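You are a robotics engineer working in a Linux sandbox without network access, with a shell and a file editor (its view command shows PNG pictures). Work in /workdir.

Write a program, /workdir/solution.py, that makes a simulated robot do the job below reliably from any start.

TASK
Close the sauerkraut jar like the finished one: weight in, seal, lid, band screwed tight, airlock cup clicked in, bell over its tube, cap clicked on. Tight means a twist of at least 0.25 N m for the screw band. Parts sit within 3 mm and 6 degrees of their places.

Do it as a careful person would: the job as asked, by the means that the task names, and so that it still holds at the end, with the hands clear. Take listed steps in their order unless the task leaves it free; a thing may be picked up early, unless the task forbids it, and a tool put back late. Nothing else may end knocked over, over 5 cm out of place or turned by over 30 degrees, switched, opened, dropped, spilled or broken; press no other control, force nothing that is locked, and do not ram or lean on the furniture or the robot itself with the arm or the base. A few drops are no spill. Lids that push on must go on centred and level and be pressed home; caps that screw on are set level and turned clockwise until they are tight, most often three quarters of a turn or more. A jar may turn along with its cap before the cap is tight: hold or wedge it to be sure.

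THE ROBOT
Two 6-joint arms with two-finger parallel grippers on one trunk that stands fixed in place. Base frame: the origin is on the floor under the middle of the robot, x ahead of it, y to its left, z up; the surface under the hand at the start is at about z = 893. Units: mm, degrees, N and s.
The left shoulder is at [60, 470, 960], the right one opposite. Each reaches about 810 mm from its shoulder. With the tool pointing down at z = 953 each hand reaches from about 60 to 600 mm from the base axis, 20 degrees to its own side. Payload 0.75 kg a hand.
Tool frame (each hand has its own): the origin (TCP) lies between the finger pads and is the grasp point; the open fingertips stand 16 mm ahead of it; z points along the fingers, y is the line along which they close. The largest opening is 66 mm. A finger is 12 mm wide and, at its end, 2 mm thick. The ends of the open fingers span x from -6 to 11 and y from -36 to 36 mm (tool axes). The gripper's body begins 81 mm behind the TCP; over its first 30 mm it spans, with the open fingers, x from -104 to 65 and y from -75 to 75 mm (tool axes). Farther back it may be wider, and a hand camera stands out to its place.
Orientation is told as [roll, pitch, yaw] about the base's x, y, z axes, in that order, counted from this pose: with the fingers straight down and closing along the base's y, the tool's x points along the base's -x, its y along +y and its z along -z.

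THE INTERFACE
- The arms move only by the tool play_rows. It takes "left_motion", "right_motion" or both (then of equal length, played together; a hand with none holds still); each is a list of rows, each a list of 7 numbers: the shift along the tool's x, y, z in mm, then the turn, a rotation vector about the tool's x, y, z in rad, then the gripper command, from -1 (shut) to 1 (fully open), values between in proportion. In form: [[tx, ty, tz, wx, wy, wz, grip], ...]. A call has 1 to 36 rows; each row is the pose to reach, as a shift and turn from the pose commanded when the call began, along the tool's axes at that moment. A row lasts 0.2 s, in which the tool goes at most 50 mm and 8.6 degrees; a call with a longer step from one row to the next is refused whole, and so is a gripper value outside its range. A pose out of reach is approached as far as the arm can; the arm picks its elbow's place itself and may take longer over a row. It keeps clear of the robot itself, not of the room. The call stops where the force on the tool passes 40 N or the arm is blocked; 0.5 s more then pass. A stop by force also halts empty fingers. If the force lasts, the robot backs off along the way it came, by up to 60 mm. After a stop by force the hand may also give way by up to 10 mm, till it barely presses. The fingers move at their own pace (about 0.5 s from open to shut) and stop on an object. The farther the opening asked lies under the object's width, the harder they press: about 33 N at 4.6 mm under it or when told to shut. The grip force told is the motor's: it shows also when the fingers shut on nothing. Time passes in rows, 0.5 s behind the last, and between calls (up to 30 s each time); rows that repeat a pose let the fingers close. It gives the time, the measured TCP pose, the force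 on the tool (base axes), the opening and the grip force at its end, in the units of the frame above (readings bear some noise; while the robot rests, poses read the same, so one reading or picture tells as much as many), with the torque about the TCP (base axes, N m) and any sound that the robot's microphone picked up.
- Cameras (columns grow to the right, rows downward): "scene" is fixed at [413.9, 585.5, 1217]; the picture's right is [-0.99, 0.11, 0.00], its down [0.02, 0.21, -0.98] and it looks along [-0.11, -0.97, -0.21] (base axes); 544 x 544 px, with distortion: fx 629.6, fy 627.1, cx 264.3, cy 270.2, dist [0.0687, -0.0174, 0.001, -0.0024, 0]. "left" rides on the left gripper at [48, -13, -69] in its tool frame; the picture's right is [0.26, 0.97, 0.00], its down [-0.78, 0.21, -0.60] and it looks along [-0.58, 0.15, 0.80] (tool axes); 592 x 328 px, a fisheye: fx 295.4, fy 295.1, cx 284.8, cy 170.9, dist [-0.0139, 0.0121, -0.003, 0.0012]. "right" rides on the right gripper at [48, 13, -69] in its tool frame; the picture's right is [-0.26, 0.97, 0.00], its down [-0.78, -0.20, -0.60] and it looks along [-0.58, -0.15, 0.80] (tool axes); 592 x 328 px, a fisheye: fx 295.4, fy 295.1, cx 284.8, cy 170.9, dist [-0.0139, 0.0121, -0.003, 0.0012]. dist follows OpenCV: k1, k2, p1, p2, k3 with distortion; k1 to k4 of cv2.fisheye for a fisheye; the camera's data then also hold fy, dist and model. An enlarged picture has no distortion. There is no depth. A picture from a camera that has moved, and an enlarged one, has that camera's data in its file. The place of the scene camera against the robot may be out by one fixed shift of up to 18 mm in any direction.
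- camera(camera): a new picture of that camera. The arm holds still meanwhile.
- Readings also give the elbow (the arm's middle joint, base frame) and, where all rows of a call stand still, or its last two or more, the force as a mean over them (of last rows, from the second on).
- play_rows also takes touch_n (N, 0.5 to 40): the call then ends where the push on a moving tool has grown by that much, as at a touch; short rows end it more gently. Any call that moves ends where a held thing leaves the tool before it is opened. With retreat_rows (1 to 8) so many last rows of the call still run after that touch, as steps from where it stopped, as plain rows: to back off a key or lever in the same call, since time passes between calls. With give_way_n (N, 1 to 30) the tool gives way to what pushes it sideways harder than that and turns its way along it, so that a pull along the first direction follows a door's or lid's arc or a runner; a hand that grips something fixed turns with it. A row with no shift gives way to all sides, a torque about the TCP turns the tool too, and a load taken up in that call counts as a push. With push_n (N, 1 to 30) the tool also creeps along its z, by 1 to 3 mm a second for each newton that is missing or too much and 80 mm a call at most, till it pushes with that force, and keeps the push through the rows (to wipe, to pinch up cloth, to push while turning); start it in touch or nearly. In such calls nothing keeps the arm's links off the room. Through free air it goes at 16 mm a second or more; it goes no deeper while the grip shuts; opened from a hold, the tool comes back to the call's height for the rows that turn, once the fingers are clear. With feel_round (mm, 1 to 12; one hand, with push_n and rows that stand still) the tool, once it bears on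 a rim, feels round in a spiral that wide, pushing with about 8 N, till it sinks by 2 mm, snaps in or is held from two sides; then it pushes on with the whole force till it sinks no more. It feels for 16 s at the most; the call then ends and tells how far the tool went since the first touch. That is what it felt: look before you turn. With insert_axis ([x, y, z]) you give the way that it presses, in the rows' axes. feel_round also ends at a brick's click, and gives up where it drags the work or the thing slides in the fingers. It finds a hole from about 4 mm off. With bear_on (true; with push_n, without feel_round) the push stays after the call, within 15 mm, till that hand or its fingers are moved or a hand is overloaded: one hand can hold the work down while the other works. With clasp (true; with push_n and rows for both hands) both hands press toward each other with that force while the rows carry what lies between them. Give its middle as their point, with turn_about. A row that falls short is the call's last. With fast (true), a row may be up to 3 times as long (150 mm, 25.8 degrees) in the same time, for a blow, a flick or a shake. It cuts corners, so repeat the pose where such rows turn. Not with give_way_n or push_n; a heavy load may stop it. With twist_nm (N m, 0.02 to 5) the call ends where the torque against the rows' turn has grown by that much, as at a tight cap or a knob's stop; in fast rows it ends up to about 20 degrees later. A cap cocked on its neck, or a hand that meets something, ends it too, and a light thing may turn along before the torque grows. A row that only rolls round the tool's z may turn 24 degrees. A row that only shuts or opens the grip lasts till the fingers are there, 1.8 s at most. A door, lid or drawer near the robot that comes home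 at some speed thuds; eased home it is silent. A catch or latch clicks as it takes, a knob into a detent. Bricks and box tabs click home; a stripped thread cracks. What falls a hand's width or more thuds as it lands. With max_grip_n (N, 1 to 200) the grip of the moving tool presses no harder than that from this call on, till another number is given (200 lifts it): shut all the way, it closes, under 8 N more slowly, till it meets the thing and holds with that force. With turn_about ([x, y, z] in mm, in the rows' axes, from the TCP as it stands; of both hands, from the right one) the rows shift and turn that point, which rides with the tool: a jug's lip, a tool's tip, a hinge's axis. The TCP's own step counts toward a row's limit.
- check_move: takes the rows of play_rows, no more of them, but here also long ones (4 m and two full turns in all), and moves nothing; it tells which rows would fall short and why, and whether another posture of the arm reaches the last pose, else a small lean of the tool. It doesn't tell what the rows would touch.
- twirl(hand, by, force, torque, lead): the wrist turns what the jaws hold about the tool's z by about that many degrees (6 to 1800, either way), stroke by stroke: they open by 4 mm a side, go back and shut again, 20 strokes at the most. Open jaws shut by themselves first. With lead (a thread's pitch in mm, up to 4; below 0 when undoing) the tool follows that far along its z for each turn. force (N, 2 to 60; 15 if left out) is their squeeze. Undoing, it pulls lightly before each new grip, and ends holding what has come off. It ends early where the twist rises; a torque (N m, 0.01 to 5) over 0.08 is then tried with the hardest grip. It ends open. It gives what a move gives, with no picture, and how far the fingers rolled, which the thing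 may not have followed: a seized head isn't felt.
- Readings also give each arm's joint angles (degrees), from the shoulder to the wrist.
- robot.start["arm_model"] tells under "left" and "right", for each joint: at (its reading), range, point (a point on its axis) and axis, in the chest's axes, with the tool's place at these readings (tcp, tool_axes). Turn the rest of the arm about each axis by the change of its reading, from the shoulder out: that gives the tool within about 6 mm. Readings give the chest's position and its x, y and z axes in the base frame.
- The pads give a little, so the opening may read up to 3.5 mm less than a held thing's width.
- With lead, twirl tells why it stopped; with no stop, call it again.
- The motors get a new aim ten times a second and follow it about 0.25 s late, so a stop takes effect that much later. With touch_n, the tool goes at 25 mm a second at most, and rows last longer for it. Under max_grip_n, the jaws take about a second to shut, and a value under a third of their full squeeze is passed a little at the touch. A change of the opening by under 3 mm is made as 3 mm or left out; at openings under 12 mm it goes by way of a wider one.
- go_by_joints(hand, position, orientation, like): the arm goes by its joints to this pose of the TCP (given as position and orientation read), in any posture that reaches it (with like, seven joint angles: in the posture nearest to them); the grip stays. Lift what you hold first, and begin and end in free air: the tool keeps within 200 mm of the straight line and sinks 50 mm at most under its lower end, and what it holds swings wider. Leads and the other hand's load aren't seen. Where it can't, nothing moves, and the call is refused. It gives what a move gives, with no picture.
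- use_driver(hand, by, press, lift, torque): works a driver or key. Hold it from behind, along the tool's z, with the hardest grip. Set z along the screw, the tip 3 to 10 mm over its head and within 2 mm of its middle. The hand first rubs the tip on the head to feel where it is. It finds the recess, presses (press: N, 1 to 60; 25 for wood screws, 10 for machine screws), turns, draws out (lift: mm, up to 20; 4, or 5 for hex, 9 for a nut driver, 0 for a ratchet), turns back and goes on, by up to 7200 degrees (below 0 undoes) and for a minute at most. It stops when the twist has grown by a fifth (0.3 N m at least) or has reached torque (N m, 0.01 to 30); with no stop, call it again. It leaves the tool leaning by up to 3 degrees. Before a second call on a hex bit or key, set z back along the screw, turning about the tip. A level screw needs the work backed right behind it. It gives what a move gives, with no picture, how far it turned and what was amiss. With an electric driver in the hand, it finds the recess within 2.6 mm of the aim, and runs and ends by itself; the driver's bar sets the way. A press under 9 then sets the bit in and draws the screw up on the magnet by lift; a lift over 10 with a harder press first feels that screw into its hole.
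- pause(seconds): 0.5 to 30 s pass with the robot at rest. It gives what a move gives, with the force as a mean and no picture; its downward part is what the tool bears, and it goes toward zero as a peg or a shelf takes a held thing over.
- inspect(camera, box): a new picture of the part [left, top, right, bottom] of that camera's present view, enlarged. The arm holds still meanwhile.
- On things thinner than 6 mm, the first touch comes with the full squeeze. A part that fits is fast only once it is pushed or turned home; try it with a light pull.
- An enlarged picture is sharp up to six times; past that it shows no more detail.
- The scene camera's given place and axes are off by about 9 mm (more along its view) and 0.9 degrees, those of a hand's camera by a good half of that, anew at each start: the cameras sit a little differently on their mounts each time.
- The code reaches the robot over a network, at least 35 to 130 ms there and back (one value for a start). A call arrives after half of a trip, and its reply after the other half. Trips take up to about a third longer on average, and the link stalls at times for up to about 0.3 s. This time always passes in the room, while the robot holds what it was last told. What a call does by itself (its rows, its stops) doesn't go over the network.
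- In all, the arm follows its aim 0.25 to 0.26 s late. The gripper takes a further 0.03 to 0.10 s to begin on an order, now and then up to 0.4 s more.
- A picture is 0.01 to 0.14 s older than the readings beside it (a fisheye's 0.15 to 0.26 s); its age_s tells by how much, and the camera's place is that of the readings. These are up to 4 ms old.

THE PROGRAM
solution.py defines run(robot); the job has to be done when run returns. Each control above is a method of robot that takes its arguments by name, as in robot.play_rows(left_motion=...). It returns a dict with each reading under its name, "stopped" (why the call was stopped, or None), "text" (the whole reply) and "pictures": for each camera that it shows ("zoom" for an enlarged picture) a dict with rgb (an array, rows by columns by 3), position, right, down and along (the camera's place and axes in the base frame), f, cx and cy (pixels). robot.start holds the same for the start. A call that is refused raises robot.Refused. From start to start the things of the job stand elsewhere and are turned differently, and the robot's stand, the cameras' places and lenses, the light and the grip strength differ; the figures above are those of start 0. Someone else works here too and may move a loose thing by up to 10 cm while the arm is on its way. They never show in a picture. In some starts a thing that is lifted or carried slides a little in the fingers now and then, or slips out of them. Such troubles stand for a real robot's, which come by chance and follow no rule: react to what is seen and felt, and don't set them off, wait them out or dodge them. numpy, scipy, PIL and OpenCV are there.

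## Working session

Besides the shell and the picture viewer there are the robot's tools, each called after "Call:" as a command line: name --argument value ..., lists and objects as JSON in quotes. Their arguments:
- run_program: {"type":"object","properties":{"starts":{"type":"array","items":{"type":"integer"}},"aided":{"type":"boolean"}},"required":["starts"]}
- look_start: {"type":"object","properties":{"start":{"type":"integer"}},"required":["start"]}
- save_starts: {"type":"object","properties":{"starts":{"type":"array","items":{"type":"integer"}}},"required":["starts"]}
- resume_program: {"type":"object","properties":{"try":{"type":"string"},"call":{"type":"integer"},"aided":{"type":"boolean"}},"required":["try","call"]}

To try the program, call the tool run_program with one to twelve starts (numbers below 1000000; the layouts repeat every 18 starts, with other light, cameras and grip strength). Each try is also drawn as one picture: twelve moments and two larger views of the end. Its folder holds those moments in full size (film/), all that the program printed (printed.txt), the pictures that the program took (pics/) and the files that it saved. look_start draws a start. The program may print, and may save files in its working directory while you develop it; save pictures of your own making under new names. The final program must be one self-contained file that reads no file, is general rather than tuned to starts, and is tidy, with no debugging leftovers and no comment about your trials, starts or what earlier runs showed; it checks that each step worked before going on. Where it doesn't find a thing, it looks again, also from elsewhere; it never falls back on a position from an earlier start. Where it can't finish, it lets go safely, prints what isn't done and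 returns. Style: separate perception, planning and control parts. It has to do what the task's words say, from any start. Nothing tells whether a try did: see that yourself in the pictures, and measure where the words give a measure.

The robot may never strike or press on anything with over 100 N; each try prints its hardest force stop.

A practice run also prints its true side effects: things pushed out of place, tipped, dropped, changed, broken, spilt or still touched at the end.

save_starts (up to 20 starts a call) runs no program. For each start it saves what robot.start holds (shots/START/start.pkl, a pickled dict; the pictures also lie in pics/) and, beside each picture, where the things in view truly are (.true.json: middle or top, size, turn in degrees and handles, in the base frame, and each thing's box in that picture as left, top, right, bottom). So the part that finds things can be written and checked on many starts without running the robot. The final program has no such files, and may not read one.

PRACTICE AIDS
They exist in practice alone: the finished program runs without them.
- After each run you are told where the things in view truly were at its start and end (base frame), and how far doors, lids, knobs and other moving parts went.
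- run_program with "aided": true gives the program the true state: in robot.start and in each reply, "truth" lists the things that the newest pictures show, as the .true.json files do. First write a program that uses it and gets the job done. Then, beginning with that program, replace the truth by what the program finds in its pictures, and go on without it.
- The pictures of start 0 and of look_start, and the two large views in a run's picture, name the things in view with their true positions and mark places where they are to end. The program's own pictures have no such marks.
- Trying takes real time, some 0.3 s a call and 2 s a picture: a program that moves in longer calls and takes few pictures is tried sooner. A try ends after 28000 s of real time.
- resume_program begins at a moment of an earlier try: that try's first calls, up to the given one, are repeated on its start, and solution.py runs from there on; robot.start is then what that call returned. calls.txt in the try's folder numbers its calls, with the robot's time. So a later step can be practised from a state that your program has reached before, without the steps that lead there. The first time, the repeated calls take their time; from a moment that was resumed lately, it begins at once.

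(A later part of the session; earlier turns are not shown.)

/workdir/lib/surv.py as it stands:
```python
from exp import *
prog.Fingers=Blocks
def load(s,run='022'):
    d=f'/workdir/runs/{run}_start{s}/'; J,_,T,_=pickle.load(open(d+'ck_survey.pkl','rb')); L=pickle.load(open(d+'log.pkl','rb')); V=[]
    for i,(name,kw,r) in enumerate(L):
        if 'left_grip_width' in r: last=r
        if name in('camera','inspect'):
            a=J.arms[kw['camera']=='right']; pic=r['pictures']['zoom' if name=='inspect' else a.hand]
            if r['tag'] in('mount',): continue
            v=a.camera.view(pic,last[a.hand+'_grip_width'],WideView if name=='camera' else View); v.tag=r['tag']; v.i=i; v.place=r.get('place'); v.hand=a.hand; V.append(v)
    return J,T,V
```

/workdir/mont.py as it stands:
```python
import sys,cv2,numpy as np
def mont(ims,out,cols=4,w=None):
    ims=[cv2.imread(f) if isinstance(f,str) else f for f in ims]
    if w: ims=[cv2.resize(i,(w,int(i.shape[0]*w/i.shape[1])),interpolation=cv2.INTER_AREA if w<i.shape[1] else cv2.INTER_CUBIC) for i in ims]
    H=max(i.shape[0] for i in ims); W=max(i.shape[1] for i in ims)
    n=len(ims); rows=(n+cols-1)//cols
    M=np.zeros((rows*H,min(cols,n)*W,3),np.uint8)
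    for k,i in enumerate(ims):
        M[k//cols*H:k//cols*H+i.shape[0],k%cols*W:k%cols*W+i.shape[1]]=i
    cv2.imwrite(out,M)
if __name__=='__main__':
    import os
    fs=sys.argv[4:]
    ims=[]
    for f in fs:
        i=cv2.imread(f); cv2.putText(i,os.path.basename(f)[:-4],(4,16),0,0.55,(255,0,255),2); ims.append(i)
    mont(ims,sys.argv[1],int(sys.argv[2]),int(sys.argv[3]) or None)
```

```bash
cd /workdir && sed -n 1,420p src/c_perception.py
```

```text
# ================================================================ perception

class View:
    """An enlarged (pinhole) picture, with the pose of its camera."""

    def __init__(self, picture, pose, white=1.0):
        self.rgb = np.asarray(picture["rgb"], np.uint8)
        self.f, self.centre = picture["f"], np.array([picture["cx"], picture["cy"]])
        self.pose, self.white = pose, white
        self.size = np.array(self.rgb.shape[1::-1])
        self.smooth = cv2.GaussianBlur(self.rgb.astype(np.float32), (0, 0), 0.9)
        self.maps = {}

    def project(self, points):
        q = self.pose.local(points)
        return self.centre + self.f * q[..., :2] / np.maximum(q[..., 2:], 1e-3)

    def rays(self, pixels):
        q = (np.asarray(pixels, float) - self.centre) / self.f
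        return unit(np.concatenate([q, np.ones(q.shape[:-1] + (1,))], -1)) @ self.pose.R.T

    def inside(self, pixels, margin=0):
        return np.all((pixels >= margin) & (pixels <= self.size - 1 - margin), axis=-1)

    def sample(self, image, pixels):
        pixels = np.asarray(pixels, np.float32)
        return cv2.remap(image, pixels[..., 0], pixels[..., 1], cv2.INTER_LINEAR, borderMode=cv2.BORDER_REPLICATE)

    def cast(self):
        """The picture's colour cast, from its bright, nearly grey pixels; None if it has too few."""
        pixels = self.smooth[::4, ::4].reshape(-1, 3)
        top = pixels.max(1)
        grey = pixels[(top > 110) & (top < 248) & (pixels.min(1) > 0.75 * top)]
        return np.median(grey / grey.mean(1, keepdims=True), axis=0) if len(grey) > 1500 else None

    def likeness(self, colour):
        """Per pixel, from 0 to 1, how well it fits a part's colour."""
        if "hsv" not in self.maps:
            balanced = np.minimum(self.smooth / (255 * self.white), 0.98 / np.max(self.white))
            self.maps["hsv"] = cv2.cvtColor(balanced.astype(np.float32), cv2.COLOR_RGB2HSV)
        if colour not in self.maps:
            hue, saturation, value = COLOURS[colour]
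            h, s, v = cv2.split(self.maps["hsv"])
            fit = within(s, *saturation, 0.35 * saturation[0] or 0.08) * within(np.minimum(v, 1), *value, 0.08)
            if hue:
                off_hue = np.abs((h - np.mean(hue) + 180) % 360 - 180) - np.ptp(hue) / 2
                glaring = (self.smooth.max(-1) > 246) * within(s, 0.25, 1, 0.1) * within(off_hue, -180, 10, 6)
                fit = np.maximum(fit * within(off_hue, -180, 0, 6), 0.7 * glaring)
            self.maps[colour] = fit.astype(np.float32)
        return self.maps[colour]

    def washed_out(self, pixels, normals):
        """Whether the picture is burnt white on both sides of these edge points."""
        sides = self.sample(self.smooth, pixels[:, None] + np.array([-3, 3])[:, None] * normals[:, None])
        return sides.min((1, 2)) > 236


class WideView(View):
    """A whole fisheye picture."""

    def __init__(self, picture, pose, white=1.0):
        super().__init__(picture, pose, white)
        self.dist = picture["dist"]

    def project(self, points):
        return fisheye_pixels(self.pose.local(points), self.f, self.centre, self.dist)

    def rays(self, pixels):
        q = (np.asarray(pixels, float) - self.centre) / self.f
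        angle = bent = np.linalg.norm(q, axis=-1, keepdims=True)
        for _ in range(3):
            angle = bent / fisheye_gain(angle, self.dist)
        return np.concatenate([unit(q) * np.sin(angle), np.cos(angle)], -1) @ self.pose.R.T

    def shown(self):
        """The pixels that are clear of the fingers."""
        return ~self.covered([self.fingers], 2)

    def read(self, image, points):
        """An image's values where these points (rows by columns by 3) fall in it; zero outside it."""
        pixels = self.project(points).astype(np.float32)
        return cv2.remap(image.astype(np.float32), pixels[..., 0], pixels[..., 1], cv2.INTER_LINEAR)

    def covered(self, things, grow):
        """The pixels that these things cover, or nearly."""
        grid = np.mgrid[:self.size[0]:3, :self.size[1]:3].T + 1
        rays, depth = self.rays(grid.reshape(-1, 2)), np.full(grid.size // 2, np.inf)
        for thing in things:
            depth = np.minimum(depth, thing.depth(self.pose.p[None], rays, clear=True))
        mask = cv2.dilate(np.isfinite(depth).reshape(grid.shape[:2]).astype(np.uint8), np.ones((2 * grow + 1,) * 2))
        return np.kron(mask, np.ones((3, 3), np.uint8))[:self.size[1], :self.size[0]] > 0


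def fisheye_gain(angle, dist):
    square = np.minimum(angle, 1.2) ** 2
    return 1 + square * (dist[0] + square * (dist[1] + square * (dist[2] + square * dist[3])))


def fisheye_pixels(points, f, centre, dist):
    off_axis = np.hypot(points[..., 0], points[..., 1]) + 1e-9
    angle = np.arctan2(off_axis, points[..., 2])
    return centre + points[..., :2] * (f * angle * fisheye_gain(angle, dist) / off_axis)[..., None]


def within(x, low, high, soft):
    return np.clip(np.minimum(x - low, high - x) / soft + 1, 0, 1)


class Blocks:
    """Convex blocks, each given by its corners."""

    def __init__(self, pose, blocks):
        self.planes = [ConvexHull(pose.apply(corners)).equations - (0, 0, 0, 0.7) for corners in blocks]

    def contains(self, points):
        return np.any([np.all(points @ planes[:, :3].T + planes[:, 3] < 0, axis=-1) for planes in self.planes], axis=0)

    def depth(self, origins, directions, clear=False):
        depth = np.full(len(directions), np.inf)
        for planes in self.planes:
            slope = directions @ planes[:, :3].T
            t = -(origins @ planes[:, :3].T + planes[:, 3]) / np.where(np.abs(slope) < 1e-9, 1e-9, slope)
            enter, leave = np.where(slope < 0, t, 0).max(1), np.where(slope >= 0, t, np.inf).min(1)
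            depth = np.where(enter < leave, np.minimum(depth, enter), depth)
        return depth


def nearest(things, eye, directions, clear=False):
    """How far rays go before one of these things stops them."""
    return np.min([np.full(len(directions), np.inf)] + [thing.depth(eye[None], directions, clear) for thing in things], axis=0)


class Outline:
    """The edge points of a body that a view should show."""

    def __init__(self, view, body, others, spacing=7):
        frame, eye = body.frame(), view.pose.p
        step = max(0.7, spacing * np.linalg.norm(body.point(body.height) - eye) / view.f)
        rows = []
        for shape in body.shapes:
            points, tangents, outward, faces, contour = shape.edges(frame.local(eye), step)
            rows.append((frame.apply(points), tangents @ frame.R.T, outward @ frame.R.T,
                         np.array(shape.colours, "U8")[faces], contour))
        points, tangents, outward, colours, contour = (np.concatenate(part) for part in zip(*rows))
        pixels = view.project(points)
        along = unit(view.project(points + 0.01 * tangents) - pixels)
        normals = np.c_[-along[:, 1], along[:, 0]]
        normals *= np.where(np.sum(normals * (view.project(points + 0.01 * outward) - pixels), 1) < 0, -1, 1)[:, None]
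        lifted = points + 0.25 * outward - eye
        keep = view.inside(pixels, 4) & (view.pose.local(points)[:, 2] > 10)
        keep &= nearest([body, *others], eye, unit(lifted)) > np.linalg.norm(lifted, axis=1) - 0.3
        border = contour & np.isinf(body.depth(eye[None], view.rays(pixels + 3 * normals), clear=True))
        self.points, self.pixels, self.normals, self.colours, self.border = (
            part[keep] for part in (points, pixels, normals, colours, border))


def edge_peaks(view, pixels, normals, reach, faint=0.035):
    """Edges that cross the lines through these pixels: offsets (px), trust from 0 to 1, and the lines' pixels."""
    steps = np.arange(-reach - 2, reach + 3)
    lines = pixels[:, None] + steps[None, :, None] * normals[:, None]
    along = np.c_[-normals[:, 1], normals[:, 0]][:, None]
    strips = [np.log(view.sample(view.smooth, lines + k * along) + 20) for k in (-3, -1.5, 0, 1.5, 3)]
    mean = np.mean(strips, axis=0)
    contrast = np.linalg.norm(mean[:, 2:] - mean[:, :-2], axis=2)
    sideways = np.linalg.norm(strips[4] - strips[0], axis=2)[:, 1:-1] / 3
    strength = np.maximum(contrast - sideways, 0) * view.inside(lines[:, 1:-1], 1)
    before, here, after = strength[:, :-2], strength[:, 1:-1], strength[:, 2:]
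    offsets = steps[2:-2] + np.clip(0.5 * (before - after) / np.minimum(before - 2 * here + after, -1e-6), -1, 1)
    return offsets, ((here >= before) & (here > after)) * here ** 2 / (here ** 2 + faint ** 2), lines[:, 2:-2]


def likeliest(offsets, trust):
    """Of the edges on each line, the best one near the line's middle."""
    reach = offsets.shape[1] // 2
    best = np.argmax(trust * np.exp(-0.5 * (np.arange(-reach, reach + 1) / (0.6 * reach)) ** 2), axis=1)
    rows = np.arange(len(best))
    return offsets[rows, best], trust[rows, best]


def find_edges(view, outline, reach):
    """For each outline point, the offset to the likeliest edge of the right colour, and the trust in it."""
    faint = np.where(outline.colours == "ice", 0.018, 0.035)[:, None]
    offsets, trust, lines = edge_peaks(view, outline.pixels, outline.normals, reach, faint)
    for colour in set(outline.colours) - {"glass"}:
        rows, floor = outline.colours == colour, 0.6 if colour == "ice" else 0.1
        inner, outer = (view.sample(view.likeness(colour), lines[rows] + k * outline.normals[rows][:, None])
                        for k in (-3, 3))
        trust[rows] *= np.where(outline.border[rows][:, None], (floor + (1 - floor) * inner) * (1 - 0.6 * outer),
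                                0.6 * (floor + (1 - floor) * np.maximum(inner, outer)))
    return likeliest(offsets, trust)


def offset_rates(view, points, normals):
    """How fast each point's picture moves along its normal (px) as the point moves (mm)."""
    q = view.pose.local(points)
    rates = np.c_[normals, -np.sum(normals * q[:, :2], 1) / q[:, 2]] * view.f / q[:, 2:]
    return rates @ view.pose.R.T


def robust_step(rates, offsets, trust, reach, prior, back):
    """The change of parameters that best explains edge offsets, and its covariance."""
    change, noise = np.zeros(rates.shape[1]), 0.7 + 0.6 * reach
    for scale in (reach, 0.6 * reach, 0.4 * reach, 0.3 * reach):
        weight = trust / (1 + ((offsets - rates @ change) / scale) ** 2) ** 2 / noise ** 2
        matrix = rates.T @ (rates * weight[:, None]) + prior
        change = np.linalg.solve(matrix, rates.T @ (weight * offsets) + prior @ back)
    return change, np.linalg.inv(matrix)


class Fit(Body):
    """A body as found in a view, with the share of its outline that the picture bears out."""
    support, score, seen, cov = 0.0, 0.0, 0, 1e4 * np.eye(5)

    def good(self, support=0.45):
        """Support counts the silhouette alone, score all edges."""
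        return self.seen >= 20 and (self.support > support or self.score > max(support, 0.5))


class Doubt:
    """How far a guess may be off: shifts (mm) along some axes and turns (degrees) about them."""

    def __init__(self, shift, tilt, axes=np.eye(3)):
        self.shift = axes @ np.diag(np.broadcast_to(shift, 3) ** -2.0) @ axes.T
        self.tilt = axes @ np.diag(np.radians(np.broadcast_to(tilt, 3)) ** -2.0) @ axes.T

    def weights(self, sideways):
        return block_diag(self.shift, sideways.T @ self.tilt @ sideways)


def refine(view, guess, doubt, others=(), start=None, reaches=(16, 12, 8, 6, 4, 3, 3)):
    """Fit a body's pose to the edges in a view. The guess serves as a prior."""
    fit = Fit(guess.shapes, (start or guess).base, (start or guess).axis)
    for reach in reaches:
        outline = Outline(view, fit, others)
        if len(outline.points) < 12:
            return Fit(fit.shapes, fit.base, fit.axis)
        offsets, trust = find_edges(view, outline, reach)
        pivot, sideways = fit.pivot(), np.array(across(fit.axis)).T
        rates = offset_rates(view, outline.points, outline.normals)
        rates = np.c_[rates, np.cross(outline.points - pivot, rates) @ sideways]
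        back = np.r_[guess.pivot() - pivot, np.cross(fit.axis, guess.axis) @ sideways]
        change, cov = robust_step(rates, offsets, trust, reach, doubt.weights(sideways), back)
        moved = fit.placed(pivot + change[:3], turn(sideways @ change[3:]) @ fit.axis)
        fit = Fit(moved.shapes, moved.base, moved.axis)
        good = np.minimum(trust / 0.35, 1) * (np.abs(offsets - rates @ change) < 1.5)
        telling = np.where(view.washed_out(outline.pixels, outline.normals), 0.25, 1.0)
        fit.seen, fit.score, fit.cov = int(outline.border.sum()), np.average(good, weights=telling), cov
        fit.support = np.average(good, weights=telling * outline.border) if fit.seen >= 12 else fit.score
    return fit


def best_fit(view, guess, doubt, others=(), start=None, thorough=False):
    """Fit a body; if the fit is weak, or where asked, also from some places nearby."""
    scale = view.f / np.linalg.norm(guess.middle() - view.pose.p)
    reach = int(np.clip(3.5 * scale, 12, 26))
    best = refine(view, guess, doubt, others, start, (reach, 3 * reach // 4, reach // 2, 6, 4, 3, 3))
    if thorough or best.support < 0.6:
        along = unit(guess.middle() - view.pose.p)
        for way in (best.axis, unit(np.cross(best.axis, along) + 1e-6), 1.5 * along):
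            for side in (-2, 2):
                fit = refine(view, guess, doubt, others, Body(best.shapes, best.base + side * way, best.axis), (8, 6, 4, 3, 3))
                best = max(best, fit, key=lambda entry: entry.score)
    return best


def acquire(view, guess, others=(), within_mm=25.0, scales=(0.88, 0.94, 1, 1.06, 1.13)):
    """Slide the body's silhouette over the picture to where its colours are; returns the match and the body there."""
    cell, eye = 6, view.pose.p
    count = view.size[0] // cell
    distance = np.linalg.norm(guess.middle() - eye)
    reach = int(np.ceil(within_mm * view.f / distance / cell))
    pad = min(reach, count // 3)

    def grid(margin):
        return view.rays((np.mgrid[-margin:count + margin, -margin:count + margin].T.reshape(-1, 2) + 0.5) * cell - 0.5)

    shown, rays = (nearest(others, eye, grid(0)) > distance).reshape(count, count), grid(pad)
    shifts = np.mgrid[-reach:reach + 1, -reach:reach + 1].T
    best = (-np.inf, guess)
    for scale in scales:
        body = Body(guess.shapes, guess.base + (scale - 1) * (guess.middle() - eye), guess.axis)
        colours, score = body.colours_seen(eye, rays), 0
        for colour in set(colours) - {"", "white", "glass"}:
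            mask = (colours == colour).reshape(count + 2 * pad, -1).astype(np.float32)
            rim = cv2.dilate(mask, np.ones((7, 7))) - mask
            fit = cv2.resize(view.likeness(colour)[:count * cell, :count * cell], (count, count),
                             interpolation=cv2.INTER_AREA)
            for evidence, template in ((2 * fit - 1, mask), (-fit, rim)):
                padded = np.pad(evidence * shown, reach + pad).astype(np.float32)
                score = score + cv2.matchTemplate(padded, template, cv2.TM_CCORR)
        score = score - 0.05 * np.abs(score).max() * (np.sum(shifts ** 2, -1) / reach ** 2 + ((scale - 1) / 0.15) ** 2)
        at = np.unravel_index(np.argmax(score), score.shape)
        if score[at] > best[0]:
            moved = eye + view.rays(view.project(body.middle()) + cell * shifts[at]) * distance * scale
            best = (score[at], Body(guess.shapes, body.base + moved - body.middle(), guess.axis))
    return best


def find_among(view, guesses, doubt, others, within_mm):
    """Fit a body that lies roughly like one of these guesses."""
    found = sorted(((*acquire(view, guess, others, within_mm, (0.95, 1, 1.05)), guess) for guess in guesses),
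                   key=lambda entry: -entry[0])
    return max((best_fit(view, guess, doubt, others, start) for _, start, guess in found[:3]), key=lambda fit: fit.score)


def find_load(view, trust):
    """Fit the thing in the fingers, which may have slid along the pads and turned about the line between them.

    Its distance from the camera is hard to tell. Unless it has plainly slid, only a share (trust) of that change is taken."""
    guess, others, axes, pad = view.load.carried(view.tool), [view.fingers], view.tool.R, view.tool.apply(PAD)
    clear = guess.shapes[0].clear
    fit = best_fit(view, guess, Doubt((3, 0.7, 3), (2, 6, 2), axes), others, thorough=clear)
    if not fit.good(0.7) or apart(fit, guess):
        doubt = Doubt((8, 0.7, 8), (2, 15, 2), axes)
        turned = [guess.carried(Pose().turned(spin(axes[:, 1], by), pad)) for by in (0, -8, 8, -16, 16)]
        fits = [refine(view, guess, doubt, others, Body(start.shapes, start.base + slid * UP, start.axis))
                for start in turned for slid in (0, -4.5, 4.5)] if clear else [find_among(view, turned, doubt, others, 12)]
        fit = max([fit] + fits, key=lambda entry: entry.score)
    show(view, fit, others, "held")
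    height = (pad - guess.base) @ guess.axis
    shift, ray = fit.point(height) - guess.point(height), unit(guess.point(height) - view.pose.p)
    if np.linalg.norm(np.cross(shift, ray)) < 1.5:
        fit.base -= (1 - trust) * (shift @ ray) * ray
    return fit


def apart(a, b):
    """Whether two placings of a body differ by more than a picture's noise."""
    return np.linalg.norm(a.base - b.base) > 1.5 or angle_between(a.axis, b.axis) > 3


def seated(name, fit, jar):
    """Whether a part, as seen, lies in its place on the jar, or will once it is pressed or screwed down."""
    offset, (aside, askew) = fit.base - jar.point(RESTS[name]), SEAT_PLAY[name]
    return fit.good(0.55) and fit.tilt() < askew and np.hypot(*offset[:2]) < aside and -9 < offset[2] < 1 + askew / 2


def find_afar(view, body):
    """Fit a body in a picture of the fixed camera, whose place is only roughly known."""
    rough = best_fit(view, acquire(view, body, (), 35)[1], Doubt(20, 1.5))
    return refine(view, rough, Doubt(3, 1.5), reaches=(4, 3, 3, 3))


def sway(view, before):
    """How far (mm) a body's top has tipped aside since an earlier picture from the same place; zero if that is unclear."""
    fit = best_fit(view, before, Doubt(3, 1.5))
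    show(view, fit, (), "sway")
    return (fit.axis - before.axis) * (1, 1, 0) * before.height * (before.good() and fit.good())


def presence(view, body, others):
    """How much of a body's silhouette has the body's colours; it tends to one where little of it is in sight."""
    pixels = np.mgrid[:view.size[0]:4, :view.size[1]:4].T.reshape(-1, 2)
    rays, eye = view.rays(pixels), view.pose.p
    colours = body.colours_seen(eye, rays)
    colours[nearest(others, eye, rays) < body.depth(eye[None], rays, clear=True)] = ""
    likeness = [view.likeness(colour)[tuple(pixels[colours == colour].T[::-1])] for colour in set(colours) - {"", "white", "glass"}]
    return float((np.concatenate([[], *likeness]).sum() + 30) / (sum(map(len, likeness)) + 30))


def plan_view(views, images, cells, height, blank):
    """The mean of these images over the views, on a level plane; it tends to blank where few views show a cell."""
    points, total, count = np.dstack([cells, np.full(cells.shape[:2], height)]), 0.5 * blank, 0.5
    for view, image in zip(views, images):
        total, count = total + view.read(image * view.shown, points), count + view.read(view.shown, points)
    return (total / count).astype(np.float32)


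def contrast(image, inner, outer):
    """For each pixel, the image's mean under one mask less its mean under another."""
    return cv2.filter2D(image, -1, (inner / inner.sum() - outer / outer.sum()).astype(np.float32))


def find_table_edges(views, cells, table):
    """The lines round the table's top, which is the palest and brightest area; none if too little of it shows."""
    values = [view.smooth.max(-1) for view in views]
    pale = [view.likeness("table") * (value > 0.72 * np.percentile(value[view.shown], 80)) for view, value in zip(views, values)]
    top = ndimage.binary_opening(plan_view(views, pale, cells, table, 0.0) > 0.72, iterations=2)
    return ConvexHull(cells[top]).equations if top.sum() > 2000 else np.zeros((0, 3))


def likely_places(views, name, cells, table):
    """Where a thing may stand on the table, going by patches of its colour; the likeliest place first."""
    colour, height, radius = PATCHES[name]
    share = plan_view(views, [view.likeness(colour) for view in views], cells, table + height, 0.0)
    bare = plan_view(views, [view.likeness("table") for view in views], cells, table + height, 0.5)
    gap = np.hypot(*np.mgrid[-16:17, -16:17]) * (cells[1, 0, 0] - cells[0, 0, 0])
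    round_it = (gap > 1.2 * radius + 8) & (gap < 1.2 * radius + 22)
    score = contrast(share, gap < radius, round_it) * cv2.filter2D(bare, -1, round_it / round_it.sum())
    peaks = (score == ndimage.maximum_filter(score, 11)) & (score > 0.1)
    return [np.r_[place, table + height] for place in cells[peaks][np.argsort(-score[peaks])]]


def find_waffle_iron(views, cells, table):
    """The waffle iron as blocks, or None. It is as pale as the table, so it is found by its dark handle."""
    cells = ndimage.zoom(cells, (2, 2, 1), order=1)
    values = [view.smooth.max(-1) for view in views]
    values = [np.minimum(value / np.percentile(value[view.shown], 80), 0.7) for view, value in zip(views, values)]
    light = plan_view(views, values, cells, table + HANDLE_HEIGHT, 0.5)
    best, grid = (0.1, None), (cells[1, 0, 0] - cells[0, 0, 0]) * np.mgrid[-28:29, -28:29].transpose(1, 2, 0)
    for heading in range(0, 360, 2):
        gap = np.linalg.norm((grid @ spin(UP, heading)[:2, :2])[:, :, None] - HANDLE_LINE, axis=-1).min(-1)
        score = contrast(light, (gap > 10) & (gap < 16), gap < 5)
        at = np.unravel_index(np.argmax(score), score.shape)
        if score[at] > best[0]:
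            best = (score[at], Pose((*cells[at], table), spin(UP, heading)))
    trace("iron", best[0], best[1] and best[1].p, best[1] and heading_of(best[1].R[:, 0]))
    return best[1] and Blocks(best[1], WAFFLE_IRON)


def map_table(views, cells, heights, table, known):
    """Which cells over the table are filled by things other than the known ones.

    A cell is free where the bare table is seen through it, and whatever fills a cell stands on the table."""
    iron = find_waffle_iron(views, cells, table)
    points = np.stack(np.broadcast_arrays(cells[..., :1], cells[..., 1:], table + heights), -1)
    bare, coloured = np.zeros((2, *points.shape[:3]), np.float32)
```

```bash
cd /workdir && cat dimfit.py | head -80; cat t_dim.py | head -60; cat lib/logs.py; grep -n -A12 '"name": ".*cap' start0/pics/*.true.json | head -40; ls runs | tail -30
```

```text
import sys,time; sys.path.insert(0,'lib')
from data import *
from shapes import *
from vis import *
def dimfit(n,F,fixed=(),reaches=(10,8,8,6,5,4,4,3,3,3)):
    p=dict(P0[n]); keys=[k for k in p if k not in fixed]
    B=[f[4] for f in F]
    for reach in reaches:
        sh=build(n,p); dC=[]
        for k in keys:
            s2=build(n,dict(p,**{k:p[k]+1})); dC.append([b.corners-a.corners for a,b in zip(sh,s2)])
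        rows=[]
        for j,f in enumerate(F):
            v=f[1]; b=B[j]=Body(sh,B[j].base,B[j].axis); o=Outline(v,b,f[2] if isinstance(f[2],list) else [f[2]]); off,tr=find_edges(v,o,reach)
            r=offset_rates(v,o.points,o.normals); sw=np.array(across(b.axis)).T
            z=(o.points-b.base)@b.axis; rad=unit(o.points-b.base-z[:,None]*b.axis); J=np.zeros((len(r),len(keys)))
            for m,i in enumerate(o.ids.astype(int)):
                s,c=divmod(i if i>=0 else -1-i,100)
                for q in range(len(keys)):
                    d=dC[q][s][c]
                    if i<0:
                        c2=(c+1)%len(sh[s].corners); t=(z[m]-sh[s].corners[c,1])/(sh[s].corners[c2,1]-sh[s].corners[c,1]); d=d*(1-t)+t*dC[q][s][c2]
                    J[m,q]=r[m]@(d[0]*rad[m]+d[1]*b.axis)
            A=np.zeros((len(r),5*len(F)+len(keys))); A[:,5*j:5*j+5]=np.c_[r,np.cross(o.points-b.base,r)@sw]; A[:,5*len(F):]=J
            rows.append((A,off,tr))
        A,off,tr=(np.concatenate(x) for x in zip(*rows)); x=np.zeros(A.shape[1])
        for sc in (reach,.6*reach,.5*reach):
            w=tr/(1+((off-A@x)/sc)**2)**2; M=A.T@(A*w[:,None])+np.diag([1,1,1,300,300]*len(F)+[30]*len(keys)); x=np.linalg.solve(M,A.T@(w*off))
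        for j in range(len(F)):
            b=B[j]; B[j]=Body(sh,b.base+x[5*j:5*j+3],turn(np.array(across(b.axis)).T@x[5*j+3:5*j+5])@b.axis)
        for q,k in enumerate(keys): p[k]+=x[5*len(F)+q]
    sd=np.sqrt(np.diag(np.linalg.inv(M)))[5*len(F):]
    print(n,len(F),{k:(round(float(p[k]),2),round(float(s),2)) for k,s in zip(keys,sd)},'inl',np.mean((np.abs(off)<1.5)&(tr>.2)).round(2))
    return {k:float(v) for k,v in p.items()},B
if __name__=='__main__':
    fits=pickle.load(open('fits.pkl','rb')); out={}; ims=[]
    for n in P0:
        F=[f for f in fits if f[0]==n and f[4].support>0.4]
        if not F: continue
        out[n],B=dimfit(n,F)
        ims+=[draw(f[1],[b],[f[2]],n) for f,b in list(zip(F,B))[::max(1,len(F)//3)][:(3 if n=='jar' else 2 if n=='cup' else 1)]]
    json.dump(out,open('dims.json','w')); mont(ims,'v/a.png',4,450)
import sys,time; sys.path.insert(0,'lib')
from surv import *
from mont import mont
name=sys.argv[1]
def mk(C): return [Shape(c,s.colours,s.clear) for c,s in zip(C,base)]
base=SHAPES[name]
if name=='cup': base=[Shape([(0,0),(3.5,0),(5,4),(5,15.2),(14,15.2),(17,18.5),(17,65),(15,65),(15,19),(5,19),(5,48),(0,48)],'ice',True)]
C=[s.corners.copy() for s in base]; data=[]
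for s in (0,2,6,7,15,17):
    J,T,V=load(s); off=np.mean([J.bodies[n].base-true_body(t).base for m,t in T.items() if (n:=NAMES.get(m)) in J.bodies],0)
    B={NAMES[m]:true_body(t).carried(Pose(off)) for m,t in layout(s).items() if m in NAMES}
    for v in V:
        if v.tag!=name or np.linalg.norm((v.place-B[name].middle())[:2])>40 or np.allclose(v.camera.fitted.p,v.camera.nominal.p): continue
        g=Body(base,B[name].base,B[name].axis); oth=[v.fingers]+[B[n] for n in('jar','finished jar','stand') if n!=name]
        f=best_fit(v,g,Doubt((5,5,1),(1,1,5)),oth,thorough=True)
        if f.support>.5 and f.seen>80: data.append([v,g,f,oth])
print(len(data),np.mean([d[2].score for d in data]))
for it in range(4):
    S=mk(C); rows={}
    for d in data:
        v,g,f,oth=d; g=Body(S,g.base,g.axis); f=d[2]=refine(v,g,Doubt((5,5,1),(1,1,5)),oth,Body(S,f.base,f.axis),(5,4,3))
        o=Outline(v,f,oth); off,tr=find_edges(v,o,6); r=offset_rates(v,o.points,o.normals); rad=unit((o.points-f.base)-np.outer((o.points-f.base)@f.axis,f.axis))
        for i,a,b,x,t in zip(o.ids,np.sum(r*rad,1),r@f.axis,off,tr): rows.setdefault(int(i),[]).append((a,b,x,t))
    print('it',it,np.mean([d[2].score for d in data]),np.mean([d[2].support for d in data]))
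    for i in sorted(rows):
        A=np.array(rows[i]); x=np.zeros(2)
        for _ in range(6):
            w=A[:,3]/(1+((A[:,2]-A[:,:2]@x)/1.2)**2)**2; x=np.linalg.solve(A[:,:2].T@(A[:,:2]*w[:,None])+30*np.eye(2),A[:,:2].T@(w*A[:,2]))
        k,j=divmod(abs(i),100)
        if it==3: print(i,C[k][j if i>=0 else j-1].round(2),x.round(2),len(A),'w %.2f'%w.mean())
        if i>=0 and w.mean()>.2: C[k][j]+=x*.8
mont([overlay(d[0],d[2],d[3],'%.2f'%d[2].support) for d in data[::max(1,len(data)//4)][:4]],'v/m.jpg',4,480)
from exp import *
def pic(L,i):
    p=dict(list(L[i][2]['pictures'].values())[0]); p['rgb']=cv2.imdecode(p['jpg'],1); return p
def log(run):
    return pickle.load(open(glob.glob('/workdir/runs/'+run+'*')[0]+'/log.pkl','rb'))
def survey_views(run):
    d=glob.glob('/workdir/runs/'+run+'*')[0]
    J,n,T=pickle.load(open(d+'/ck_1.pkl','rb')); L=log(run); V=[]
    for i in range(1,n+1):
        if L[i][0]=='camera':
            a=J.arms[L[i][1]['camera']=='right']; V.append(a.camera.view(pic(L,i),66,None,WideView))
    return J,V,T,L,n
045_start53
045_start56
046_start36
046_start38
046_start41
046_start42
046_start52
046_start53
047_start110
047_start112
047_start113
047_start119
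047_start121
047_start123
048_start108
048_start109
048_start111
048_start114
048_start115
048_start116
049_start117
049_start118
049_start120
049_start122
049_start124
049_start125
050_start53
051_start53
052_start53
053_start36grep: start0/pics/*.true.json: No such file or directory
```

```bash
cd /workdir && sed -n 420,712p src/c_perception.py
```

```text
    bare, coloured = np.zeros((2, *points.shape[:3]), np.float32)
    for view in views:
        shown = view.shown & ~view.covered([*known, iron] if iron else known, 2)
        votes = shown * (view.likeness("table") - view.likeness("coloured"))
        votes = view.read(votes, points.reshape(len(points), -1, 3)).reshape(bare.shape)
        bare, coloured = bare + (votes > 0.5), coloured + (votes < -0.5)
    tally = np.cumsum(np.where((coloured >= 2) & (bare <= 0.2 * coloured), 1, -1), axis=2)
    tall = ndimage.grey_opening(np.where(tally.max(2) > 0, np.argmax(tally, axis=2) + 1, 0), size=5)
    filled = np.arange(len(heights)) < ndimage.grey_dilation(tall, size=3)[..., None]
    return filled | (iron.contains(points) if iron else False)


def fit_mount(shots, mount):
    """Where a hand's camera sits, from (view, opening) pairs of its fingertips; also the share of edges found."""
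    counts = (14, 1, 5, 14)
    runs = np.diff(FINGER_OUTLINE, axis=0)
    line = np.concatenate([corner + run * ((np.arange(n) + 0.5) / n)[:, None]
                           for corner, run, n in zip(FINGER_OUTLINE, runs, counts)])
    tangents = np.concatenate(both_fingers(np.repeat(runs, counts, axis=0), 0))
    sides = np.repeat([1, -1], len(line))[:, None]

    def outline(view, opening, pose):
        view.pose = pose
        points = np.concatenate(both_fingers(line, opening))
        pixels = view.project(points)
        along = unit(view.project(points + 0.01 * tangents) - pixels)
        return points, pixels, np.c_[-along[:, 1], along[:, 0]] * sides

    def darker_inside(view, pixels, normals, distance):
        inner, outer = (np.log(view.sample(view.smooth, pixels + k * normals).max(-1) + 20) for k in (-distance, distance))
        return np.clip(outer - inner, -0.6, 0.6) * view.inside(pixels, distance)

    shifts = np.mgrid[-18:18.1:1.5, -18:18.1:1.5, -15:16:3].reshape(3, -1).T
    score = 0
    for view, opening in shots:
        points, _, normals = outline(view, opening, mount)
        score = score + darker_inside(view, view.project(points - shifts[:, None]), normals, 8).mean(1)
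    pose, prior = mount.shifted(shifts[np.argmax(score)]), np.diag(np.r_[6, 6, 6, np.radians([0.4, 0.4, 0.4])] ** -2)
    for reach in (14, 10, 6, 4, 3, 3):
        rows = []
        for view, opening in shots:
            points, pixels, normals = outline(view, opening, pose)
            offsets, trust, lines = edge_peaks(view, pixels, normals, reach)
            offsets, trust = likeliest(offsets, trust * np.clip(darker_inside(view, lines, normals[:, None], 3) / 0.4, 0, 1))
            rates = offset_rates(view, points, normals)
            rows.append((-np.c_[rates, np.cross(points - pose.p, rates)], offsets, trust))
        rates, offsets, trust = (np.concatenate(part) for part in zip(*rows))
        change, _ = robust_step(rates, offsets, trust, reach, prior, np.r_[mount.p - pose.p, turn_of(mount.R @ pose.R.T)])
        pose = Pose(pose.p + change[:3], turn(change[3:]) @ pose.R)
    return pose, float(np.mean((trust > 0.4) & (np.abs(offsets) < 1.5)))


class Camera:
    """A hand's camera: its lens, its place on the tool, and the errors of the arm that carries it."""

    def __init__(self, start, hand, kinematics):
        self.lens, self.kinematics = start["pictures"][hand], kinematics
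        self.size = np.array(np.shape(self.lens["rgb"])[1::-1])
        self.nominal = read_pose(start, hand).inverse() @ camera_pose(self.lens)
        self.fitted = self.nominal
        self.errors = np.zeros(9)
        self.casts, self.mount_support = [], 0.0

    @property
    def offsets(self):
        """What each joint's reading lacks (degrees)."""
        return self.errors[:6]

    @property
    def mount(self):
        return self.fitted.turned(turn(np.radians(self.errors[6:])), FINGERTIPS)

    def white(self):
        return np.median(self.casts, axis=0) if self.casts else 1.0

    def pixels(self, tool, points):
        """Where points fall in the fisheye picture."""
        lens = self.lens
        return fisheye_pixels((tool @ self.mount).local(points), lens["f"], (lens["cx"], lens["cy"]), lens["dist"])

    def box(self, tool, points):
        """A square of the picture, clear of its far sides, that holds as much of these points as it can."""
        pixels = self.pixels(tool, points)
        low = np.array([self.size[0] / 2 - 0.72 * self.size[1], 0])
        first, last = (np.clip(p, low, self.size - low) for p in (pixels.min(0) - 4, pixels.max(0) + 4))
        side = int(np.clip(np.max(last - first), 64, self.size[1]))
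        corner = np.clip((first + last - side) / 2, low, self.size - low - side).astype(int)
        return [*corner.tolist(), *(corner + side).tolist()]

    def share_in_sight(self, tool, points, hiders):
        """The share of these points that are well inside the picture with nothing in front of them."""
        off_centre, eye = np.abs(self.pixels(tool, points) - self.size / 2), (tool @ self.mount).p
        clear = nearest(hiders, eye, unit(points - eye), clear=True) > np.linalg.norm(points - eye, axis=1)
        return float(np.mean(clear & np.all(off_centre < np.array([0.65, 0.46]) * self.size[1], axis=1)))

    def view(self, picture, opening, load, kind=View):
        view = kind(picture, None, self.white())
        view.angles = self.kinematics.solve(camera_pose(picture) @ self.nominal.inverse())[0]
        view.camera, view.opening, view.load = self, opening, load
        return self.locate(view)

    def locate(self, view):
        """Give a view the pose that follows from the present calibration."""
        view.tool = self.kinematics.pose(view.angles + self.offsets)
        view.pose, view.fingers = view.tool @ self.mount, Blocks(view.tool, both_fingers(FINGER_BLOCK, view.opening))
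        return view


class Calibration:
    """Estimates the arms' errors, the table's height and the places of upright things from all sightings of them."""
    ERROR_SD = np.array([1.0, 0.8, 0.8, 2.0, 2.0, 2.0, 0.3, 0.3, 0.3])

    def __init__(self, cameras, table):
        self.cameras, self.first_table, self.table = cameras, table, table
        self.marks, self.heights, self.sightings = [], [], []

    def new_mark(self, point, height, height_sd):
        """A fixed point of a thing, at about this height over the table."""
        self.marks.append(np.array(point, float))
        self.heights.append((height, height_sd))
        return len(self.marks) - 1

    def add(self, mark, view, fit, upright=True):
        R, distance = view.pose.R, np.linalg.norm(fit.pivot() - view.pose.p)
        cov = R.T @ (2 * fit.cov[:3, :3]) @ R + (0.5 ** 2 + (0.003 * distance) ** 2) * np.eye(3)
        point = view.pose.local(fit.pivot())
        cov += 0.008 ** 2 * np.outer(point, point)
        tilt = 2 * np.trace(fit.cov[3:, 3:]) + np.radians(0.4) ** 2 if upright else 1e6
        self.sightings.append((view.camera, view.angles, mark, point, R.T @ fit.axis, cov, tilt))

    def solve(self, rounds=1):
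        first = 9 * len(self.cameras) + 1
        for _ in range(rounds):
            size = first + 3 * len(self.marks)
            prior = np.r_[np.tile(self.ERROR_SD, len(self.cameras)), 4.0, np.full(size - first, 100.0)] ** -2.0
            matrix, pull = np.diag(prior), np.zeros(size)
            pull[:first] = prior[:first] * np.r_[-np.ravel([c.errors for c in self.cameras]), self.first_table - self.table]
            for k, (mark, (height, sd)) in enumerate(zip(self.marks, self.heights)):
                at, rate = [first - 1, first + 3 * k + 2], np.array([-1.0, 1.0])
                matrix[np.ix_(at, at)] += np.outer(rate, rate) / sd ** 2
                pull[at] -= rate * (mark[2] - self.table - height) / sd ** 2
            for camera, angles, mark, point, axis, cov, tilt in self.sightings:
                points, axes, tool = camera.kinematics.chain(angles + camera.offsets)
                pose = tool @ camera.mount
                point, axis = pose.apply(point), pose.R @ axis
                spins, pivots = np.radians(np.r_[axes, tool.R.T]), np.r_[points, [tool.apply(FINGERTIPS)] * 3]
                rates = np.c_[np.r_[np.cross(spins, point - pivots).T, np.cross(spins, axis).T[:2]], -np.eye(5, 3)]
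                miss, weight = np.r_[point - self.marks[mark], axis[:2]], np.eye(5) / tilt
                weight[:3, :3] = np.linalg.inv(pose.R @ cov @ pose.R.T)
                weight /= 1 + miss @ weight @ miss / 12
                at = np.r_[9 * self.cameras.index(camera) + np.arange(9), first + 3 * mark + np.arange(3)]
                matrix[np.ix_(at, at)] += rates.T @ weight @ rates
                pull[at] -= rates.T @ weight @ miss
            change = np.linalg.solve(matrix, pull)
            for k, camera in enumerate(self.cameras):
                camera.errors += change[9 * k:9 * k + 9]
            self.table += change[first - 1]
            for mark, shift in zip(self.marks, change[first:].reshape(-1, 3)):
                mark += shift


class Scene:
    """Where the things are, kept up to date from the hands' pictures."""

    def __init__(self, cameras, table):
        self.calibration = Calibration(cameras, table)
        self.shapes, self.bodies, self.marks, self.fitted = dict(SHAPES), {}, {}, {}
        self.edges = np.zeros((0, 3))

    @property
    def table(self):
        return self.calibration.table

    def forget(self, name):
        self.marks.pop(name, None)
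        return self.bodies.pop(name, None)

    def jar_shapes(self, without=None):
        """The jar with the parts that are on it. Those that lie loose inside are no guide to its place."""
        return SHAPES["jar"] + [SHAPES[part][0].raised(foot) for part, foot in self.fitted.items()
                                if part not in ("weight", "bell", without)]

    def add_to_jar(self, name, height):
        """From now on a part counts as a piece of the jar, with its foot at this height."""
        self.forget(name)
        self.fitted[name] = height
        self.reshape_jar()

    def take_from_jar(self, name):
        if self.fitted.pop(name, None):
            self.reshape_jar()

    def reshape_jar(self):
        self.shapes["jar"] = self.jar_shapes()
        if "jar" in self.bodies:
            self.bodies["jar"] = Body(self.shapes["jar"], self.forget("jar").base)

    def perched(self, body):
        """Whether a loose part lies high over the table, that is, on the jar."""
        return body.base[2] > self.table + 60

    def leeway(self, camera):
        """How far (mm) off a thing may appear to a camera, going by how well its arm is known so far."""
        return max(10.0, 40.0 - 4 * sum(sighting[0] is camera for sighting in self.calibration.sightings))

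    def hiders(self, view, name, near):
        """What may hide a thing at a place from a view."""
        eye, things = view.pose.p, [view.fingers] + ([view.load.carried(view.tool).opaque()] if view.load else [])
        for other, body in self.bodies.items():
            aside = np.linalg.norm(np.cross(body.middle() - eye, unit(near.middle() - eye)))
            if other != name and aside < body.radius + near.radius + (body.height + near.height) / 2 + 10:
                things.append(Body(self.jar_shapes(name), body.base) if other == "jar" else body)
        return things

    def in_sight(self, view, name, body):
        """Whether a wide view shows a body near its middle, with nothing known in front of it."""
        pixel, ray = view.project(body.pivot()), body.pivot() - view.pose.p
        return bool(view.inside(pixel, 18) and abs(pixel[0] - view.size[0] / 2) < 0.62 * view.size[1]
                    and nearest(self.hiders(view, name, body), view.pose.p, unit(ray)[None])[0] > np.linalg.norm(ray) < 520)

    def overhang(self, point):
        """How far (mm) beyond the table's edge a point lies."""
        return np.max(self.edges @ np.r_[point[:2], 1], initial=0.0)

    def candidates(self, views, name, cells):
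        """The likely places of a thing that are not taken by another; those beyond the table's edge come last."""
        return sorted((place for place in likely_places(views, name, cells, self.table)
                       if all(np.linalg.norm((place - body.middle())[:2]) > body.radius + 8 for body in self.bodies.values())),
                      key=self.overhang)

    def measure(self, view, name, guess, spread):
        """Fit a thing that is within spread (mm) of a guess."""
        others, scales = self.hiders(view, name, guess), (1,) if name == "cup" else (0.88, 0.94, 1, 1.06, 1.13)
        starts = [guess] + ([acquire(view, guess, others, spread, scales)[1]] if spread > 3 else [])
        doubt = Doubt((spread, spread, 1.5), (1, 1, 8)) if guess.lies() else Doubt(spread, 1.5 if name == "jar" else 4)
        fit = max((best_fit(view, guess, doubt, others, start, thorough=name == "cup") for start in starts),
                  key=lambda entry: entry.score)
        show(view, fit, others, name)
        return fit

    def find_on_jar(self, view, name, jar):
        """Fit a part that should lie in its place on the jar, but may have come to rest higher or askew."""
        seat = jar.point(self.fitted.get(name, RESTS[name]))
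        fit = self.measure(view, name, Body(SUNK_BELL if name == "bell" else SHAPES[name], seat), 3)
        if not fit.good(0.6):
            raised = Body(SHAPES[name], seat + 5 * UP)
            guesses = [raised] + [raised.turned(spin(level(heading), tilt)) for tilt in (14, 28) for heading in range(0, 360, 45)]
            others = self.hiders(view, name, raised)
            fit = max(fit, find_among(view, guesses, Doubt(12, 12), others, 25), key=lambda entry: entry.score)
            show(view, fit, others, "askew " + name)
        sight = unit(fit.base - view.pose.p)
        fit.base += sight * np.clip((seat - fit.base)[:2] @ sight[:2] / (sight[:2] @ sight[:2] + 0.1), -3, 3)
        return fit

    def identify(self, view, name, place):
        """Fit a thing that may rest on the table near a place, standing or, if it is the cup, lying."""
        shapes, leeway = self.shapes[name], self.leeway(view.camera)
        guesses = [Body(shapes, (*place[:2], self.table)).upper_part()]
        if name == "cup":
            lying = [Body(shapes, place - 38 * level(heading), level(heading)) for heading in range(0, 360, 10)]
            found = [acquire(view, guess, self.hiders(view, name, guess), 25, (1,)) for guess in lying]
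            best = int(np.argmax([match for match, _ in found]))
            guesses = [found[k % 36][1] for k in (best, best + 18)]
            guesses = [Body(shapes, guess.base + (place[2] - guess.base[2]) * UP, guess.axis) for guess in guesses]
        return max((self.measure(view, name, guess, leeway + 8) for guess in guesses), key=lambda fit: fit.score)

    def on_table(self, view, fit):
        """Whether a fit is good and has its thing resting on the table."""
        lowest = fit.middle()[2] - fit.radius if fit.lies() else fit.base[2]
        return (fit.good(0.5 if fit.lies() else 0.6) and abs(lowest - self.table) < self.leeway(view.camera)
                and self.overhang(fit.middle()) < 12)

    def record(self, name, view, fit):
        """Take in a sighting. A thing on the table serves as a landmark; once it has been moved, as a new one."""
        if self.perched(fit):
            self.bodies[name] = Body(self.shapes[name], fit.base, fit.axis)
            return
        body = Body(self.shapes[name], fit.base, fit.axis).placed(fit.pivot(), fit.axis * (1, 1, 0) if fit.lies() else UP)
        if name not in self.marks or np.linalg.norm(self.bodies[name].pivot() - fit.pivot()) > 1.2 * self.leeway(view.camera) - 6:
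            height = body.radius if body.lies() else (body.pivot() - body.base)[2]
            self.marks[name] = self.calibration.new_mark(fit.pivot(), height, 1.0 if name == "jar" else 0.3)
        self.bodies[name] = body
        self.calibration.add(self.marks[name], view, fit, not body.lies())
        self.calibration.solve(2)
        for other, mark in self.marks.items():
            self.bodies[other] = self.bodies[other].placed(self.calibration.marks[mark], self.bodies[other].axis)

    def local(self, body, view, fit):
        """A body as it lies for the arm in the posture of this view, which counts most nearby."""
        before = view.pose
        pivot = (view.camera.locate(view).pose @ before.inverse()).apply(fit.pivot())
        gain = np.linalg.inv(1.05 * np.eye(3) + 2 * fit.cov[:3, :3])
        return body.placed(body.pivot() + gain @ (pivot - body.pivot()), body.axis)
```

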